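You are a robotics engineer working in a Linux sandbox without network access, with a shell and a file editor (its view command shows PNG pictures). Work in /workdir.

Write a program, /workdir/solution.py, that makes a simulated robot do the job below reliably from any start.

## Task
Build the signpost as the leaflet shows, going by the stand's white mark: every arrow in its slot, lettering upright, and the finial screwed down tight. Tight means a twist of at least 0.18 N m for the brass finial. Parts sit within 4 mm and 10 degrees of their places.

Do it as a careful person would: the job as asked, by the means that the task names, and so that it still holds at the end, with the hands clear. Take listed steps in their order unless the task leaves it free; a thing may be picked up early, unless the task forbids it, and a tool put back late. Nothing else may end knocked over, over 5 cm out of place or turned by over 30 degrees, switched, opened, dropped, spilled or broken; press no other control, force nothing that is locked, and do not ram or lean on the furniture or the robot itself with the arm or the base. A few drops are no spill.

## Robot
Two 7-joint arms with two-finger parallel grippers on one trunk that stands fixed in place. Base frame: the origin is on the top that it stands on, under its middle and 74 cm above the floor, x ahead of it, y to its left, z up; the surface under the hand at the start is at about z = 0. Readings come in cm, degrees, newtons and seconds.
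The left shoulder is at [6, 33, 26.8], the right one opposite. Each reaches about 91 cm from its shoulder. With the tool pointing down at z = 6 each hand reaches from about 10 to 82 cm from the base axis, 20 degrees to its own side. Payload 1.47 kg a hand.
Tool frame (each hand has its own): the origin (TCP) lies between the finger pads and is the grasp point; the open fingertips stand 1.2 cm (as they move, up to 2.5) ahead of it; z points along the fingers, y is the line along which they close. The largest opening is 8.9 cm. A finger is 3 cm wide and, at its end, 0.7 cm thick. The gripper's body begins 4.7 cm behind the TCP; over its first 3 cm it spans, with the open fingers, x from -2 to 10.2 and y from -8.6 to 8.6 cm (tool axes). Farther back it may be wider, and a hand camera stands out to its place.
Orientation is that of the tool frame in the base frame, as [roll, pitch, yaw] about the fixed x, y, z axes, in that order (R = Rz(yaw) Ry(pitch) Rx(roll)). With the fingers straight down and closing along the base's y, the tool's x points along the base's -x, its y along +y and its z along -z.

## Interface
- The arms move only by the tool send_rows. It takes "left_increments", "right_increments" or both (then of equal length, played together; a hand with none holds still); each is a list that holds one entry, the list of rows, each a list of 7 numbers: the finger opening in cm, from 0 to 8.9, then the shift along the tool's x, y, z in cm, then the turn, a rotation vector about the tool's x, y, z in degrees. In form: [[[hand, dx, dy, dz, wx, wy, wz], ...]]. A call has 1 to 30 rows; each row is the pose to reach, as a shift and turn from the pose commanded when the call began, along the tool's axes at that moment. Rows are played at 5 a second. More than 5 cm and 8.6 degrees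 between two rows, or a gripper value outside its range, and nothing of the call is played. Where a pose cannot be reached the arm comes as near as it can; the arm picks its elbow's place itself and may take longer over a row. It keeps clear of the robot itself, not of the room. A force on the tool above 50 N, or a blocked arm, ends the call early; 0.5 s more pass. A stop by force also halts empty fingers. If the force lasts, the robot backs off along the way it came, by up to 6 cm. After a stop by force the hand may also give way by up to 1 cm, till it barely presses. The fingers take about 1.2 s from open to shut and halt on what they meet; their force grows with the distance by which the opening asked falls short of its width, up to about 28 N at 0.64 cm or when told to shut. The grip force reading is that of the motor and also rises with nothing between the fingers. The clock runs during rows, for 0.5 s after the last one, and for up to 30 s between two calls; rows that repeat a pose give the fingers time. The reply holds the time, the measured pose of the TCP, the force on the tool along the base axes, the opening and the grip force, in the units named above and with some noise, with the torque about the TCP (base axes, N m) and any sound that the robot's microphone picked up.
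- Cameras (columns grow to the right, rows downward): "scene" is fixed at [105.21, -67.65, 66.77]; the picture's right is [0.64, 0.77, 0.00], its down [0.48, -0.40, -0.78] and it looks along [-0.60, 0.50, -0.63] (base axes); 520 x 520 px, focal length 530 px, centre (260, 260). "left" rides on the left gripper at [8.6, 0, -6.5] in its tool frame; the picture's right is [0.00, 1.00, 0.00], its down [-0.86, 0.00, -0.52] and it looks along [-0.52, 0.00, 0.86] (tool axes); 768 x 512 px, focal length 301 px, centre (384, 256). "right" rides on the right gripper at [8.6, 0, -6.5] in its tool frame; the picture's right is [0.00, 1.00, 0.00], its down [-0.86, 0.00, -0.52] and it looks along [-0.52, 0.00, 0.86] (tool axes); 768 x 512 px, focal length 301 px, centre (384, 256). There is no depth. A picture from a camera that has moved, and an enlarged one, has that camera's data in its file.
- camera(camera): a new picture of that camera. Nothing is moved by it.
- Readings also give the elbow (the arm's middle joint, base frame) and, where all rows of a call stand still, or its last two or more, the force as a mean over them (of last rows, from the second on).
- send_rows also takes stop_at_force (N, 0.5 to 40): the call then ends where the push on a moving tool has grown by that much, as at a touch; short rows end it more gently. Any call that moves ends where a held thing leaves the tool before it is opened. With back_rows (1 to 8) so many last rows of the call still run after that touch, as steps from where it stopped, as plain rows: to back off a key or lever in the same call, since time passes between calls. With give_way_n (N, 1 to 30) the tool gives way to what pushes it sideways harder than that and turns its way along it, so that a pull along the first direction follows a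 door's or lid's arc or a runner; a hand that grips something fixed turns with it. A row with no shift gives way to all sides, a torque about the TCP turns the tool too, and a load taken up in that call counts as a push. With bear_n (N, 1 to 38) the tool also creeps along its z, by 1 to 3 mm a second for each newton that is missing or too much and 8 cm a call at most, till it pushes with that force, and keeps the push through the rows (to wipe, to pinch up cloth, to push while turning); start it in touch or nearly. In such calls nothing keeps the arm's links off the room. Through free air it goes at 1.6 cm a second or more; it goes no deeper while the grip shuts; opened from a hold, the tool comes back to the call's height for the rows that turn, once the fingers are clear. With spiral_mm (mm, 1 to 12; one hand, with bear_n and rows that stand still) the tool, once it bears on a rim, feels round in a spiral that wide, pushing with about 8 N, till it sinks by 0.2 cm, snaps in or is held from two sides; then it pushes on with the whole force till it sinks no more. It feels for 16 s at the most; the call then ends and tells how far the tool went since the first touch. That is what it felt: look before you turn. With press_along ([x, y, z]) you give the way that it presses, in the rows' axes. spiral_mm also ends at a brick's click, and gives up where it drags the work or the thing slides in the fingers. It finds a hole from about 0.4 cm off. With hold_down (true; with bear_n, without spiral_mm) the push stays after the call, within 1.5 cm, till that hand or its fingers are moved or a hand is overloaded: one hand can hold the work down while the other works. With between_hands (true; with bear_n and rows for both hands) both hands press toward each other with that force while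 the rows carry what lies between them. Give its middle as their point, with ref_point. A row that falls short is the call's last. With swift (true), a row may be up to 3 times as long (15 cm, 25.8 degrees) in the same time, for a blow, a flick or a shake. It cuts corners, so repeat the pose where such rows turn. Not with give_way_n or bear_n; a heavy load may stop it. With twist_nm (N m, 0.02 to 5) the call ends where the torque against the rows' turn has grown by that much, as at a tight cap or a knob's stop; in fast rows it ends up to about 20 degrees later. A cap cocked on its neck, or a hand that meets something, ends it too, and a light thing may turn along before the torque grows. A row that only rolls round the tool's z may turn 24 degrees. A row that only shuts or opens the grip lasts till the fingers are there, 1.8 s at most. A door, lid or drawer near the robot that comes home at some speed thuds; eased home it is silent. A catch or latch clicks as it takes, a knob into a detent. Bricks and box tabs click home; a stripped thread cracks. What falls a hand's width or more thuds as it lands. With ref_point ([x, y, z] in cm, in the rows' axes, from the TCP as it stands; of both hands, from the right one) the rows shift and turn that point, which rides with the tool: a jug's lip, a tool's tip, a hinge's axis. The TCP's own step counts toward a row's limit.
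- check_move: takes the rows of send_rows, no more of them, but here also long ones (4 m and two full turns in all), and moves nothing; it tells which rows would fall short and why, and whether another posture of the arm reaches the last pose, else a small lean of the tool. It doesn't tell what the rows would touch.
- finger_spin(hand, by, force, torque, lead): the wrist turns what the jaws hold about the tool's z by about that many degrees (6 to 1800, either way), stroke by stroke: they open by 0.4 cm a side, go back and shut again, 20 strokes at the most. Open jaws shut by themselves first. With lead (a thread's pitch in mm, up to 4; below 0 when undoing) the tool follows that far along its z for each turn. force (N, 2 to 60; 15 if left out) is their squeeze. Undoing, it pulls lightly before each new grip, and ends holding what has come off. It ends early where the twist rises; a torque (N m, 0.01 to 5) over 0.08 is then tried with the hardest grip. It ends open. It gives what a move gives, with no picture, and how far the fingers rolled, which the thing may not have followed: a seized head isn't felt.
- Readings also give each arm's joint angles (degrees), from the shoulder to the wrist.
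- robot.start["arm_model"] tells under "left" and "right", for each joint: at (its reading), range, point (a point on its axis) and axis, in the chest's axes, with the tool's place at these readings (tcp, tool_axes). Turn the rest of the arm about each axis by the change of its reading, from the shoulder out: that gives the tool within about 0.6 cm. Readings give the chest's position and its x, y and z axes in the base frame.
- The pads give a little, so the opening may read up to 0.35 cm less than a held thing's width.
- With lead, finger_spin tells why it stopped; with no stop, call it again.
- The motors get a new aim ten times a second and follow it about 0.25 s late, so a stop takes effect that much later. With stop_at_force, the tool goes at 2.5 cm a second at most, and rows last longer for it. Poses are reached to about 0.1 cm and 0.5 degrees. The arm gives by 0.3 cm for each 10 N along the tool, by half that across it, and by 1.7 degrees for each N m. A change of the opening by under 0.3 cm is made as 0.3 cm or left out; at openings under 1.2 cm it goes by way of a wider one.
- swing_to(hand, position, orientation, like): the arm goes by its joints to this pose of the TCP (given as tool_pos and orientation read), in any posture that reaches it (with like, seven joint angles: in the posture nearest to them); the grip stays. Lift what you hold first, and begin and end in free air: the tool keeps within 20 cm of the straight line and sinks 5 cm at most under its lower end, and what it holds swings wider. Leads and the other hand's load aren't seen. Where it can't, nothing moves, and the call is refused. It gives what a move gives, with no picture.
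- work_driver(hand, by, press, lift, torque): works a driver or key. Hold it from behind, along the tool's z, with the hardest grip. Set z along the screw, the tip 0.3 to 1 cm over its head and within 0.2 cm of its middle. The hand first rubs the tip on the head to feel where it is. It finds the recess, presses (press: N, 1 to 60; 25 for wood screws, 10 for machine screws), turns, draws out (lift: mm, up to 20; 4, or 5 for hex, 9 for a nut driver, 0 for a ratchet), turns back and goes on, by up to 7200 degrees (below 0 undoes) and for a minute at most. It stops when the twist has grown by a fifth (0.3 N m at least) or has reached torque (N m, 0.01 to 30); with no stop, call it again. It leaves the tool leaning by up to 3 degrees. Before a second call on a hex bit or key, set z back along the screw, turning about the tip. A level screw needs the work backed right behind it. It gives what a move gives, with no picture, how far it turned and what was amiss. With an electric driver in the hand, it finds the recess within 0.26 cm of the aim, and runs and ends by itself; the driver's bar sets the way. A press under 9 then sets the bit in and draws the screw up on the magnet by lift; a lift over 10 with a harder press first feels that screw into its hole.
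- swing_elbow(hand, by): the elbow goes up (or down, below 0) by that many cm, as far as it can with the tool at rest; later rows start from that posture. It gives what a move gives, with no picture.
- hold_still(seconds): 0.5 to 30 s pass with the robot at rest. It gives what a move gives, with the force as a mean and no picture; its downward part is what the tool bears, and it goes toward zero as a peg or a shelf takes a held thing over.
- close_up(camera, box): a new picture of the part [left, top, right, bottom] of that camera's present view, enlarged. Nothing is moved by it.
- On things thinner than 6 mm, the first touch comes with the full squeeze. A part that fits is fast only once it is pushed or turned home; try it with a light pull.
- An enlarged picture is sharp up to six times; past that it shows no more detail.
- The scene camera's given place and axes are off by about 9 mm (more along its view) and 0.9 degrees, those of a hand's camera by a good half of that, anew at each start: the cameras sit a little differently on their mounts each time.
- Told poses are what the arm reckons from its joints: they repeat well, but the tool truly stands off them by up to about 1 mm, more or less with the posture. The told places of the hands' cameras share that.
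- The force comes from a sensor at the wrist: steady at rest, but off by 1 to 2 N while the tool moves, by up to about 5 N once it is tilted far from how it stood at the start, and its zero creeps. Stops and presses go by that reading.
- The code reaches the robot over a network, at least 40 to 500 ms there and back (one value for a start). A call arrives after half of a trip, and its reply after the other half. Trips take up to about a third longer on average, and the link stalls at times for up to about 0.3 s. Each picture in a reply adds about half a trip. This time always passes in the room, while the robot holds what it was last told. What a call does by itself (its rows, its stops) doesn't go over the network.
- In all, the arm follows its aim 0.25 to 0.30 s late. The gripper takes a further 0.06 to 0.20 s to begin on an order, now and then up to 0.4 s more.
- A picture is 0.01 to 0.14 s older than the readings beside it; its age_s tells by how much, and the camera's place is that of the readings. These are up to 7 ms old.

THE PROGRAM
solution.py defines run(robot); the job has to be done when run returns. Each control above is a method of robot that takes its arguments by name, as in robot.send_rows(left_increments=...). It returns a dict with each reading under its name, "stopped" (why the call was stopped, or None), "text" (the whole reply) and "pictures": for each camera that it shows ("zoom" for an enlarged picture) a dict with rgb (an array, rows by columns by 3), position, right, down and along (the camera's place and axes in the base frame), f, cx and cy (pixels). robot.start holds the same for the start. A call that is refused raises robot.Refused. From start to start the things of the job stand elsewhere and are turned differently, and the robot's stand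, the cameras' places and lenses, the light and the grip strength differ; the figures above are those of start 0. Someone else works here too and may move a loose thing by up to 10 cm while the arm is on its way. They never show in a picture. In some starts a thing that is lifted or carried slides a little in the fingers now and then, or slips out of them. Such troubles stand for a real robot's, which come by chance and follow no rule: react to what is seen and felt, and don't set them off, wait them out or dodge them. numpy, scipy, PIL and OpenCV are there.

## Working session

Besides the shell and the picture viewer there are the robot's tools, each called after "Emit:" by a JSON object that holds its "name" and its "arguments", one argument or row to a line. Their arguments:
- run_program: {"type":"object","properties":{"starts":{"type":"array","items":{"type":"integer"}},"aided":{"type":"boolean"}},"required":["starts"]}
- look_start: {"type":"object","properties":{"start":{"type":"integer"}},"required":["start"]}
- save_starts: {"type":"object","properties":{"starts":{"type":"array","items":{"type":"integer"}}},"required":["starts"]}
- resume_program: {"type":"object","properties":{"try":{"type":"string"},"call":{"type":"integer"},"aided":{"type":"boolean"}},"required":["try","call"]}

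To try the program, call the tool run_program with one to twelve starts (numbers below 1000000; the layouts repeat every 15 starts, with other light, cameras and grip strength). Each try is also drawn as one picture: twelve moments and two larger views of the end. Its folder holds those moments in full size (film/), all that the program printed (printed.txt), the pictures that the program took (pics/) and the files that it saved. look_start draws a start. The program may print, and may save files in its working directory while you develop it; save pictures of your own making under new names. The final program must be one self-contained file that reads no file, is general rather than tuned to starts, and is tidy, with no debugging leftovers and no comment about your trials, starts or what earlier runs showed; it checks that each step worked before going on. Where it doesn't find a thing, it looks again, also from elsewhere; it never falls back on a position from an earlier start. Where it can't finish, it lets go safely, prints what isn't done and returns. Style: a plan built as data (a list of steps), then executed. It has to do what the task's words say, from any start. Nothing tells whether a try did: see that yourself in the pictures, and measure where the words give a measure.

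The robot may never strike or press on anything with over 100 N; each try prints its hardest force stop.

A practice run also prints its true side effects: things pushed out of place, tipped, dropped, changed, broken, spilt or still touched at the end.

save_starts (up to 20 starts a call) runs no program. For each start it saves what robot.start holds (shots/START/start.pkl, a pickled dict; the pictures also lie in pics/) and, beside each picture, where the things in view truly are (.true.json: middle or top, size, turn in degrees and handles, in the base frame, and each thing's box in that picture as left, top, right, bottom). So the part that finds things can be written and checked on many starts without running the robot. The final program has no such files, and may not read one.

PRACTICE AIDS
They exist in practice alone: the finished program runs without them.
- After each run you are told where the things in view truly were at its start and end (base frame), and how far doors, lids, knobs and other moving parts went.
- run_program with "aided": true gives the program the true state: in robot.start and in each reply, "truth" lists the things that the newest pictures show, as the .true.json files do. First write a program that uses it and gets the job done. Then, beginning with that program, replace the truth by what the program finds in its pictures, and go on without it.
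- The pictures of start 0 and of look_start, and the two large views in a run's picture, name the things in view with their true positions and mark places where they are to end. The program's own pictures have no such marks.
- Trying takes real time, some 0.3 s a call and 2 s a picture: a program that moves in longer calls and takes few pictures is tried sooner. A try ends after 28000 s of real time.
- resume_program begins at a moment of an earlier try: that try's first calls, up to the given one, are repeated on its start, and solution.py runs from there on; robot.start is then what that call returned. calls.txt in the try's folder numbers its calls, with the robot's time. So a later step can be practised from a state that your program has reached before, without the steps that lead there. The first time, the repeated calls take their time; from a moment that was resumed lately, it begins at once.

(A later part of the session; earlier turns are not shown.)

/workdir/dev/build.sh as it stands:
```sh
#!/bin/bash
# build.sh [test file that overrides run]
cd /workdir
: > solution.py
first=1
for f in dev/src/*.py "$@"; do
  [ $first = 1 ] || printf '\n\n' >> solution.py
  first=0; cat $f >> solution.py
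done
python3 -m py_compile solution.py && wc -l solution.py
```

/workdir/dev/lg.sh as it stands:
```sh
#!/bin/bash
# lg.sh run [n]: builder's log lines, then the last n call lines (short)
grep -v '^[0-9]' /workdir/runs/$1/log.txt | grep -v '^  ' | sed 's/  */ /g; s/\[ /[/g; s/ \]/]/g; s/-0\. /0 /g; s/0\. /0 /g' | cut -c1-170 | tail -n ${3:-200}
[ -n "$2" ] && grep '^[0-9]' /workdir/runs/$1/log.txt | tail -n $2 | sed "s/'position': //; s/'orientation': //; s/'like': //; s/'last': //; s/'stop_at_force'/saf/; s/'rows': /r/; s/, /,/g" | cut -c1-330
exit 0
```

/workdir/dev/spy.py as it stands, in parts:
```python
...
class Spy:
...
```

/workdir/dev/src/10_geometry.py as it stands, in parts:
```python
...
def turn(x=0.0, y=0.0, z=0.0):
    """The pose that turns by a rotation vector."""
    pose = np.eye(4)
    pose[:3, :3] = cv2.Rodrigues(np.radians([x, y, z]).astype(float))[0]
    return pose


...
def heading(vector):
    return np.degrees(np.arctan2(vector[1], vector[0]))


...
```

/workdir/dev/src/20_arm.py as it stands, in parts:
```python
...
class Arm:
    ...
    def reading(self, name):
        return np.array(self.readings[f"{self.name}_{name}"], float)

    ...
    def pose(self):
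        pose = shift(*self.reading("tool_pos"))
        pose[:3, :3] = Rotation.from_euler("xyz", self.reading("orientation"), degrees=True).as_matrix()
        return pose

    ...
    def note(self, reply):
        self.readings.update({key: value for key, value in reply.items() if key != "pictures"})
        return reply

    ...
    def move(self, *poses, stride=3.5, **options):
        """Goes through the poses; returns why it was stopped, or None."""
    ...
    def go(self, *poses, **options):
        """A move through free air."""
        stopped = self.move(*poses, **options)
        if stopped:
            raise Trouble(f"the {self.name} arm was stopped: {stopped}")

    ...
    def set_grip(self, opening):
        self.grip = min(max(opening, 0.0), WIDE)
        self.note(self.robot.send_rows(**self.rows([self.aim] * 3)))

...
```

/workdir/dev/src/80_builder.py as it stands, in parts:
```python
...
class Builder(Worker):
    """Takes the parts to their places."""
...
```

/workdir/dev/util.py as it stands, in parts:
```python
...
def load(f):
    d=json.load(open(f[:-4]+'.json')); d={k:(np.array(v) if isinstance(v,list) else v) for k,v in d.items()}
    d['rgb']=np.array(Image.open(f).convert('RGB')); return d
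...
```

View /workdir/runs/019_start1/film.png

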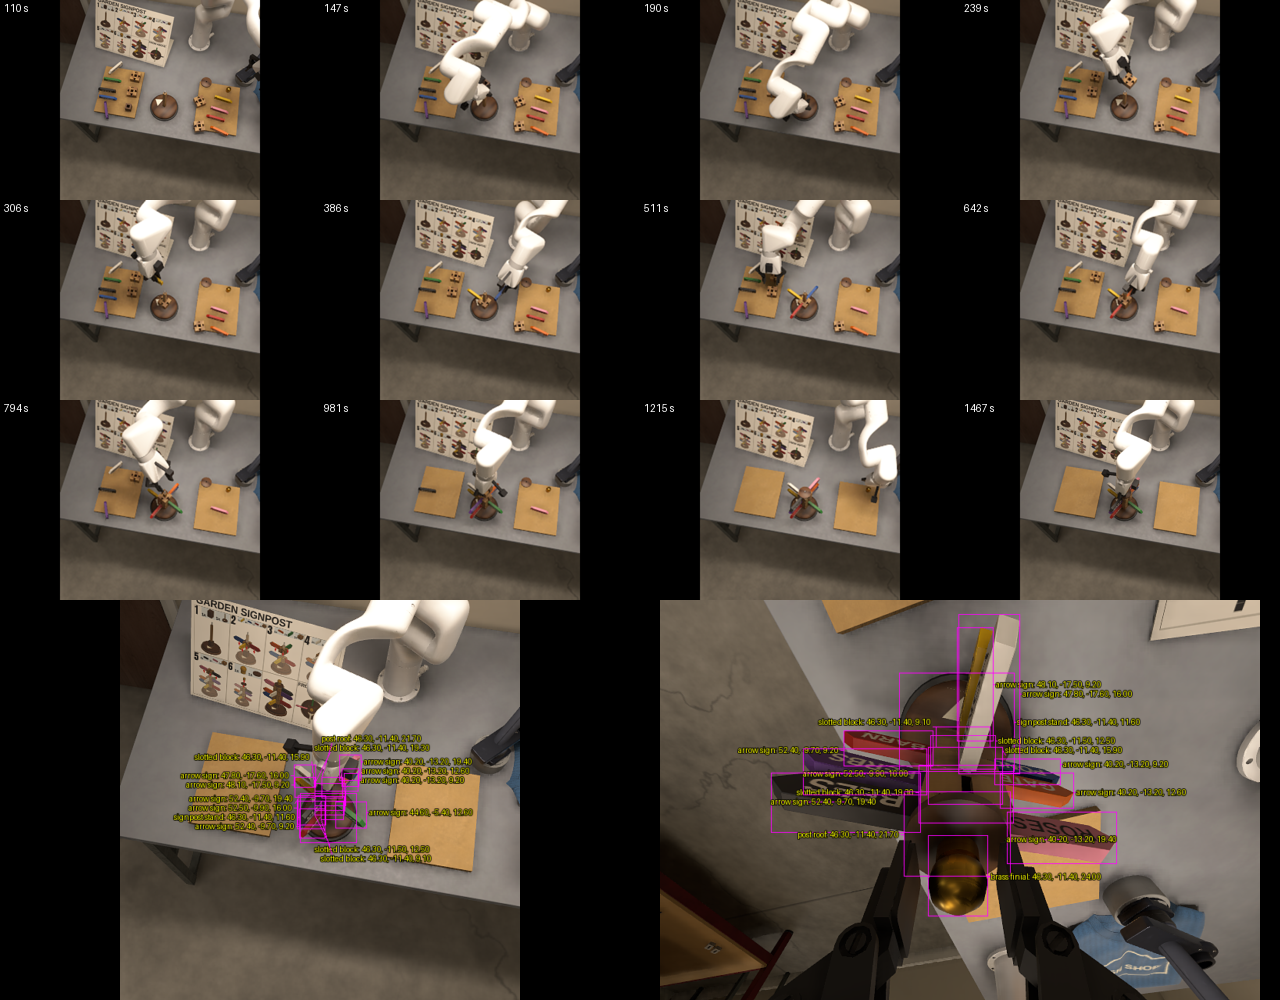

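```bash
cd /workdir && grep -n -A60 '^==== finial' runs/019_start1/log.txt | grep -v 'left_\|chest\|pic right' | sed -n '/AT /,$p' | cut -c1-250 | head -50; grep -c . runs/019_start1/calls.txt; tail -n 9 runs/019_start1/calls.txt; dev/lg.sh 019_start1 0 1000 | grep -c RIM;  dev/lg.sh 019_start1 0 1000 | grep -A14 '^==== finial'
```

```text
686-AT [ 46.3  -11.44  24.74   1.  ] [-1.9 -1.5 -0.9]
687-547 finger_spin right {'by': 1800, 'force': 15, 'torque': 0.2, 'lead': 1.0} -> [46.31, -11.41, 26.0] [-179.2, -0.3, -124.2] F [-0.2, -0.1, -1.0] T [0.0, -0.05, -0.02] o 3.92 0.0 
688-eft_elbow: [-2.69, 25.6, 54.32]
689-right_tool_pos: [46.31, -11.41, 26.0]
690-right_orientation: [-179.2, -0.3, -124.2]
691-right_ft_force: [-0.2, -0.1, -1.0]
692-right_mean force: [-0.06, 0.16, -1.02]
693-right_wrist_torque: [0.0, -0.05, -0.02]
694-right_opening: 3.92
695-right_grasp_force: 0.0
696-right_joint angles: [12.8, -3.7, 15.4, 115.7, 0.1, 67.8, 152.3]
697-right_elbow: [8.79, -30.9, 56.37]
700-fingers rolled: 1190.0
701-strokes: 7
703-549 finger_spin right {'by': 1800, 'force': 15, 'torque': 0.2, 'lead': 1.0} -> [46.31, -11.41, 25.6] [179.9, -0.6, -124.1] F [0.1, 0.2, -0.8] T [-0.04, -0.02, -0.02] o 3.92 0.1 
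704-]
706-right_tool_pos: [46.31, -11.41, 25.6]
707-right_orientation: [179.9, -0.6, -124.1]
708-right_ft_force: [0.1, 0.2, -0.8]
709-right_mean force: [0.11, 0.01, -1.02]
710-right_wrist_torque: [-0.04, -0.02, -0.02]
711-right_opening: 3.92
552
544 1307.5 s close_up
545 1308.8 s send_rows
546 1311.1 s send_rows
547 1376.1 s finger_spin
548 1376.8 s close_up
549 1438.6 s finger_spin
550 1439.3 s close_up
551 1466.0 s finger_spin
552 1466.7 s close_up
4
==== finial at 24.0 cm 4.26920982445939
stand 0.0 0 [0.77 -0.22 0 0 0 0.]
sight finial 0.73 146 [0.07 0.02 0 0.01 -0.05 0.]
doubt [0.02 0.03 0.04 0.15 0.14 10.] opening 2.68 2.64
hold finial 0.81 80 [0 -0.03 -0.05 0.15 0 -0.03] loose 0.81 [0.01 -0.03 -0.08 0.14 0.24 -0.03]
hold finial 0.83 81 [0.01 -0.02 -0.05 0.06 0 -0.02] loose 0.8 [0.06 -0.02 -0.12 0.06 0.11 -0.01]
left finial 0.67 81 [0.02 0.04 -0.03 0.08 0.03 -0.]
==== finial at 24.0 cm 0.03506377606958727
stand 0.83 62 [0.08 0 -0.01 0 -0.01 -0.]
sight finial 0.74 129 [0 0 0 0.06 0.05 -0.]
doubt [0.03 0.03 0.05 0.14 0.14 10.] opening 2.64 2.64
hold finial 0.82 79 [0.01 -0.01 -0.02 0.03 0.01 0.01] loose 0.81 [0.05 -0.01 -0.07 0.08 0.15 -0.]
stand 0.79 117 [0.01 -0.02 0 0.01 -0.01 -1.59]
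hold finial 0.68 79 [-0.01 -0.01 -0.08 0.3 -0.01 0.02] loose 0.68 [-0.04 -0.01 -0.07 0.35 -0.18 -0.]
hold finial 0.65 78 [-0.01 0.01 -0.04 0.34 -0.01 0.01] loose 0.68 [-0.14 0 0.02 0.4 1.25 0.]
socket 0.8 72 [0.01 0.01 0.04 0 0 -0.]
hold finial 0.63 79 [0 -0.04 -0.03 0.35 0 0.02] loose 0.63 [-0.04 -0.04 -0.02 0.37 0.46 0.]
socket 0.79 93 [0 0.01 0.01 0 0 -0.]
AT [46.3 -11.44 24.74 1.] [-1.9 -1.5 -0.9]
eft_elbow: [-2.69, 25.6, 54.32]
right_tool_pos: [46.31, -11.41, 26.0]
right_orientation: [-179.2, -0.3, -124.2]
```

```bash
cd /workdir && cat > dev/t_x.py <<'EOF'
def run(robot):
    robot=Spy(robot); R=dict(pickle.load(open('/workdir/shots/1/start.pkl','rb'))); R.update({k:v for k,v in robot.start.items() if k not in('pictures','arm_model')}); robot.start=R
    w=Builder(robot); a=w.right; a.grip=3.9
    print('tare',a.reading('wrist_torque'),a.joints)
    a.set_grip(0); print(a.opening,a.reading('grasp_force'),a.reading('wrist_torque'))
    for k in range(14):
        s=a.move(a.aim@turn(z=2),stride=1); print(k,round(heading(a.pose[:3,0]),1),a.reading('wrist_torque')[2],end=' | ')
    a.set_grip(3.9); a.go(a.aim@turn(z=-28))
    for tq in (0.2,0.4):
        r=a.note(robot.finger_spin(hand='right',by=90,force=28,torque=tq,lead=1.0)); print([l for l in r['text'].split('\n') if not l.startswith(('left','chest','right'))],r['stopped'])
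EOF
dev/build.sh dev/spy.py dev/t_x.py
```

```text
1898 solution.py
```

Emit:
{"name": "resume_program", "arguments": {
  "try": "019_start1",
  "call": 551
}}

```text
start 1: the program ran to its end; ended at 1506 s after 19 calls; force stops 0; side effects: none; picture: runs/020_start1/film.png
truly, at the start (base frame, cm): signpost stand middle [46.3, -11.4, 11.6], turned 16.0 degrees; post collar middle [62.2, -21.2, 3.7], turned 135.0 degrees; slotted block middle [55.9, -27.6, 3.4], turned 139.0 degrees; slotted block middle [38.3, 7.9, 3.4], turned -118.0 degrees; slotted block middle [49.5, -33.9, 3.4], turned 132.0 degrees; slotted block middle [29.7, -2.7, 3.4], turned -103.0 degrees; arrow sign middle [28.4, 9.1, 3.0], turned -52.0 degrees; arrow sign middle [68.1, -32.3, 3.0], turned 135.0 degrees; arrow sign middle [18.4, 3.5, 3.0], turned 126.0 degrees; arrow sign middle [60.7, -39.6, 3.0], turned 135.0 degrees; arrow sign middle [31.2, 15.4, 3.0], turned -61.0 degrees; arrow sign middle [72.4, -27.1, 3.0], turned -114.0 degrees; arrow sign middle [55.6, -45.1, 3.0], turned 10.0 degrees; arrow sign middle [23.9, 7.1, 3.0], turned 126.0 degrees; arrow sign middle [66.4, -36.4, 3.0], turned -44.0 degrees; brass finial middle [12.7, 0.7, 3.4], turned 135.0 degrees
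truly, at the end (base frame, cm): signpost stand middle [46.3, -11.4, 11.6], turned 17.0 degrees; slotted block middle [46.3, -11.4, 12.5], turned -163.0 degrees; slotted block middle [46.2, -11.4, 15.9], turned 17.0 degrees; slotted block middle [46.2, -11.4, 19.3], turned 17.0 degrees; slotted block middle [46.3, -11.4, 9.1], turned 107.0 degrees; arrow sign middle [52.3, -9.5, 9.2], turned 17.0 degrees; arrow sign middle [40.2, -13.2, 9.2], turned -163.0 degrees; arrow sign middle [48.1, -17.4, 9.2], turned -73.0 degrees; arrow sign middle [44.4, -5.3, 12.6], turned 107.0 degrees; arrow sign middle [40.2, -13.2, 12.6], turned -163.0 degrees; arrow sign middle [56.0, -24.3, 2.3], turned 80.0 degrees; arrow sign middle [44.4, -21.8, 0.6], turned -22.0 degrees; arrow sign middle [38.9, -13.6, 15.2], turned -169.0 degrees; arrow sign middle [52.3, -9.5, 19.4], turned 17.0 degrees; post roof middle [46.2, -11.4, 21.7], turned 131.0 degrees; brass finial middle [46.3, -11.4, 24.0], turned -176.0 degrees
tare [ 0.01 -0.03 -0.02] [ 12.3  -3.3  15.8 115.9   0.7  67.6  81.5]
2.64 21.9 [-0.01 -0.07 -0.04]
0 -55.1 0.16 | 1 -57.3 0.19 | 2 -59.3 0.17 | 3 -61.2 0.18 | 4 -63.5 0.18 | 5 -65.2 0.18 | 6 -67.3 0.15 | 7 -69.5 0.13 | 8 -71.2 0.19 | 9 -73.4 0.19 | 10 -75.1 0.19 | 11 -77.2 0.2 | 12 -79.2 0.18 | 13 -81.3 0.21 | ['clock: 1488.4', 'fingers rolled: 1.0', 'strokes: 2', 'stopped: the twist at the wrist rose to the torque asked for'] the twist at the wrist rose to the torque asked for
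['clock: 1505.7', 'fingers rolled: 90.0', 'strokes: 2'] None
```

View /workdir/runs/020_start1/film.png

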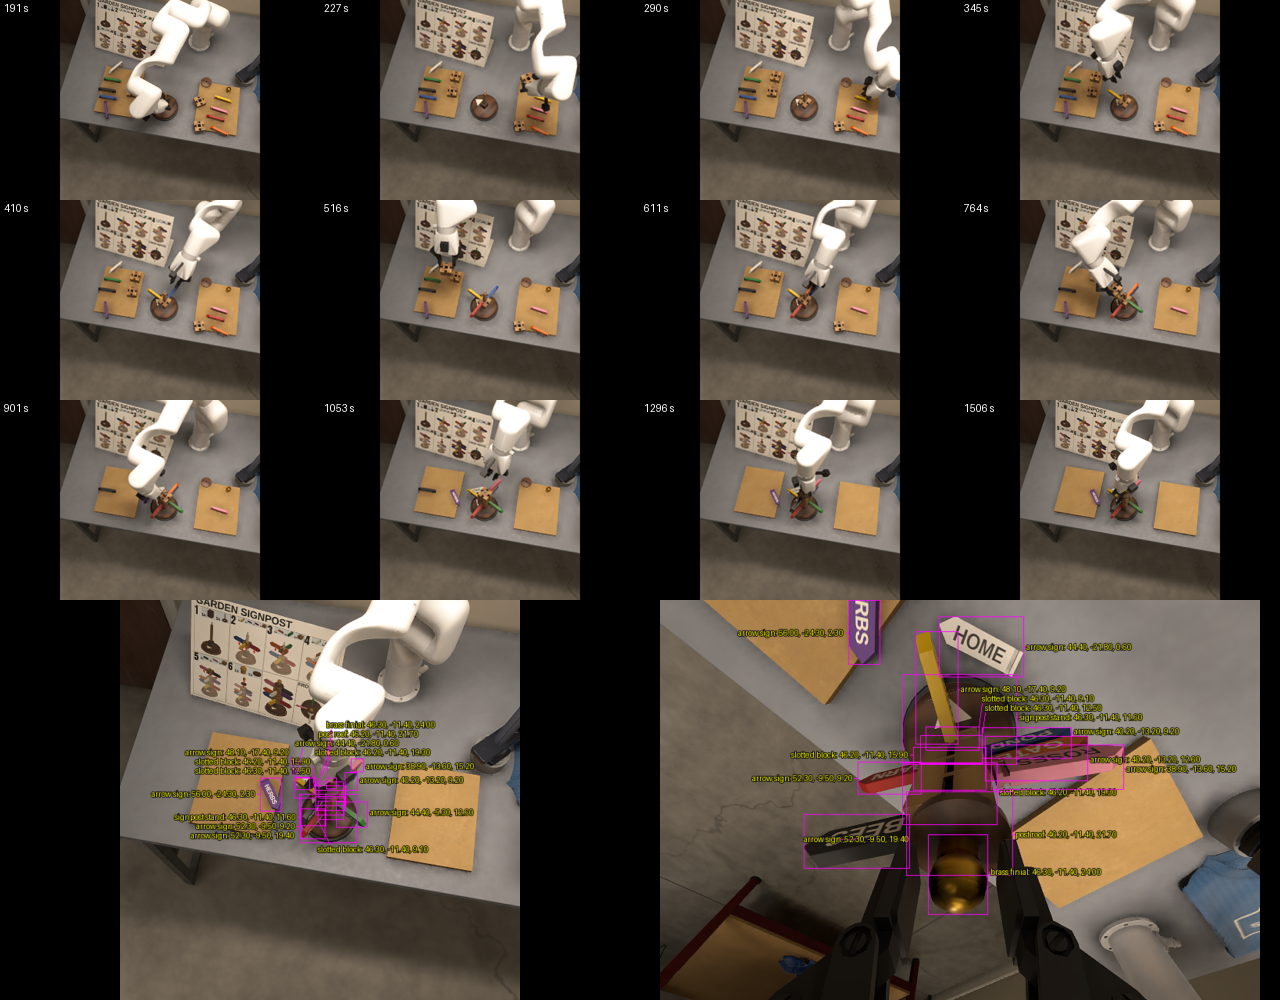

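```bash
cd /workdir && tail -n 20 runs/020_start1/log.txt | sed "s/'rows': /r/; s/'last': //; s/, /,/g" | cut -c1-220; ls runs/020_start1/film; tail -n 21 runs/020_start1/calls.txt | tr '\n' ';'
```

```text
1 send_rows right {r3,[0.0,0.0,-0.0,-0.0,0.0,0.0,-0.0]} -> [46.25,-11.32,25.62] [179.8,-0.3,-53.7] F [-0.6,-0.4,-0.8] T [-0.01,-0.07,-0.04] o 2.64 21.9 
2 send_rows right {r1,[0.0,0.0,-0.0,-0.0,-0.0,0.0,2.0]} -> [46.24,-11.3,25.61] [179.8,-0.3,-55.1] F [-0.1,0.1,-0.8] T [0.02,-0.06,0.16] o 2.64 21.2 
3 send_rows right {r1,[0.0,0.0,0.0,-0.0,-0.0,0.0,2.0]} -> [46.23,-11.29,25.61] [179.8,-0.3,-57.3] F [0.2,-0.1,-1.3] T [0.0,0.01,0.19] o 2.64 22.0 
4 send_rows right {r1,[0.0,0.0,0.0,-0.0,-0.0,0.0,2.0]} -> [46.23,-11.28,25.61] [179.8,-0.3,-59.3] F [0.1,0.0,-0.7] T [-0.03,0.04,0.17] o 2.64 22.0 
5 send_rows right {r1,[0.0,0.0,0.0,-0.0,0.0,0.0,2.0]} -> [46.23,-11.27,25.61] [179.8,-0.3,-61.2] F [0.0,0.2,-1.1] T [-0.02,-0.06,0.18] o 2.64 21.6 
6 send_rows right {r1,[0.0,0.0,0.0,-0.0,0.0,0.0,2.0]} -> [46.23,-11.27,25.61] [179.8,-0.3,-63.5] F [0.1,-0.2,-1.2] T [0.02,-0.03,0.18] o 2.64 21.8 
7 send_rows right {r1,[0.0,0.0,-0.0,-0.0,0.0,0.0,2.0]} -> [46.22,-11.27,25.6] [179.8,-0.3,-65.2] F [0.0,-0.1,-0.9] T [0.01,-0.02,0.18] o 2.68 22.2 
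8 send_rows right {r1,[0.0,0.0,-0.0,0.0,-0.0,0.0,2.0]} -> [46.22,-11.27,25.6] [179.8,-0.3,-67.3] F [0.1,-0.1,-0.9] T [0.02,-0.02,0.15] o 2.68 22.1 
9 send_rows right {r1,[0.0,0.0,0.0,0.0,0.0,0.0,2.0]} -> [46.22,-11.26,25.59] [179.8,-0.3,-69.5] F [0.3,0.0,-0.9] T [0.01,-0.01,0.13] o 2.68 21.7 
10 send_rows right {r1,[0.0,0.0,0.0,0.0,-0.0,-0.0,2.0]} -> [46.22,-11.26,25.59] [179.8,-0.3,-71.2] F [0.1,-0.1,-0.9] T [0.0,-0.03,0.19] o 2.64 21.6 
11 send_rows right {r1,[0.0,0.0,0.0,0.0,-0.0,-0.0,2.0]} -> [46.22,-11.24,25.59] [179.8,-0.3,-73.4] F [0.0,0.2,-1.2] T [-0.01,-0.07,0.19] o 2.64 21.7 
12 send_rows right {r1,[0.0,0.0,0.0,0.0,-0.0,0.0,2.0]} -> [46.23,-11.25,25.59] [179.9,-0.2,-75.1] F [2.6,2.0,-1.2] T [0.02,-0.04,0.19] o 2.64 21.8 
13 send_rows right {r1,[0.0,0.0,0.0,0.0,0.0,0.0,2.0]} -> [46.23,-11.25,25.59] [179.9,-0.2,-77.2] F [2.6,2.0,-1.2] T [0.01,0.0,0.2] o 2.64 22.2 
14 send_rows right {r1,[0.0,0.0,0.0,0.0,0.0,0.0,2.0]} -> [46.23,-11.25,25.59] [179.9,-0.2,-79.2] F [0.1,0.0,-1.0] T [0.03,-0.04,0.18] o 2.64 22.0 
15 send_rows right {r1,[0.0,-0.0,0.0,0.0,-0.0,0.0,2.0]} -> [46.24,-11.28,25.59] [180.0,-0.1,-81.3] F [2.5,1.6,-1.2] T [0.01,-0.06,0.21] o 2.64 21.6 
16 send_rows right {r3,[3.9,0.0,-0.0,0.0,0.0,0.0,-0.0]} -> [46.24,-11.29,25.59] [179.8,-0.5,-81.7] F [-0.2,0.0,-1.1] T [-0.01,-0.07,-0.02] o 3.92 0.1 
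17 send_rows right {r4,[3.9,0.0,-0.0,0.0,-0.0,-0.0,-28.0]} -> [46.25,-11.27,25.67] [179.8,-0.5,-53.6] F [0.1,0.0,-1.3] T [-0.01,-0.02,-0.02] o 3.92 0.1 
18 finger_spin right {'by': 90,'force': 28,'torque': 0.2,'lead': 1.0} -> [46.24,-11.29,25.62] [179.7,-0.5,-58.1] F [-0.1,-0.1,-1.1] T [0.0,-0.05,-0.02] o 4.04 0.1 the twist at the wrist rose to the torque asked for
19 finger_spin right {'by': 90,'force': 28,'torque': 0.4,'lead': 1.0} -> [46.27,-11.37,25.58] [-180.0,-0.9,-87.7] F [0.1,-0.1,-1.1] T [0.02,-0.01,-0.01] o 3.92 0.0 
00_191s.png
01_227s.png
02_290s.png
03_345s.png
04_410s.png
05_516s.png
06_611s.png
07_764s.png
08_901s.png
09_1053s.png
10_1296s.png
11_1506s.png
550 1427.7 s close_up;551 1453.8 s finger_spin;552 1456.0 s send_rows;553 1457.1 s send_rows;554 1458.2 s send_rows;555 1459.3 s send_rows;556 1460.5 s send_rows;557 1461.6 s send_rows;558 1462.8 s send_rows;559 1463.9 s send_rows;560 1465.0 s send_rows;561 1466.2 s send_rows;562 1467.3 s send_rows;563 1468.4 s send_rows;564 1469.5 s send_rows;565 1470.7 s send_rows;566 1471.8 s send_rows;567 1473.7 s send_rows;568 1475.4 s send_rows;569 1488.4 s finger_spin;570 1505.7 s finger_spin;
```

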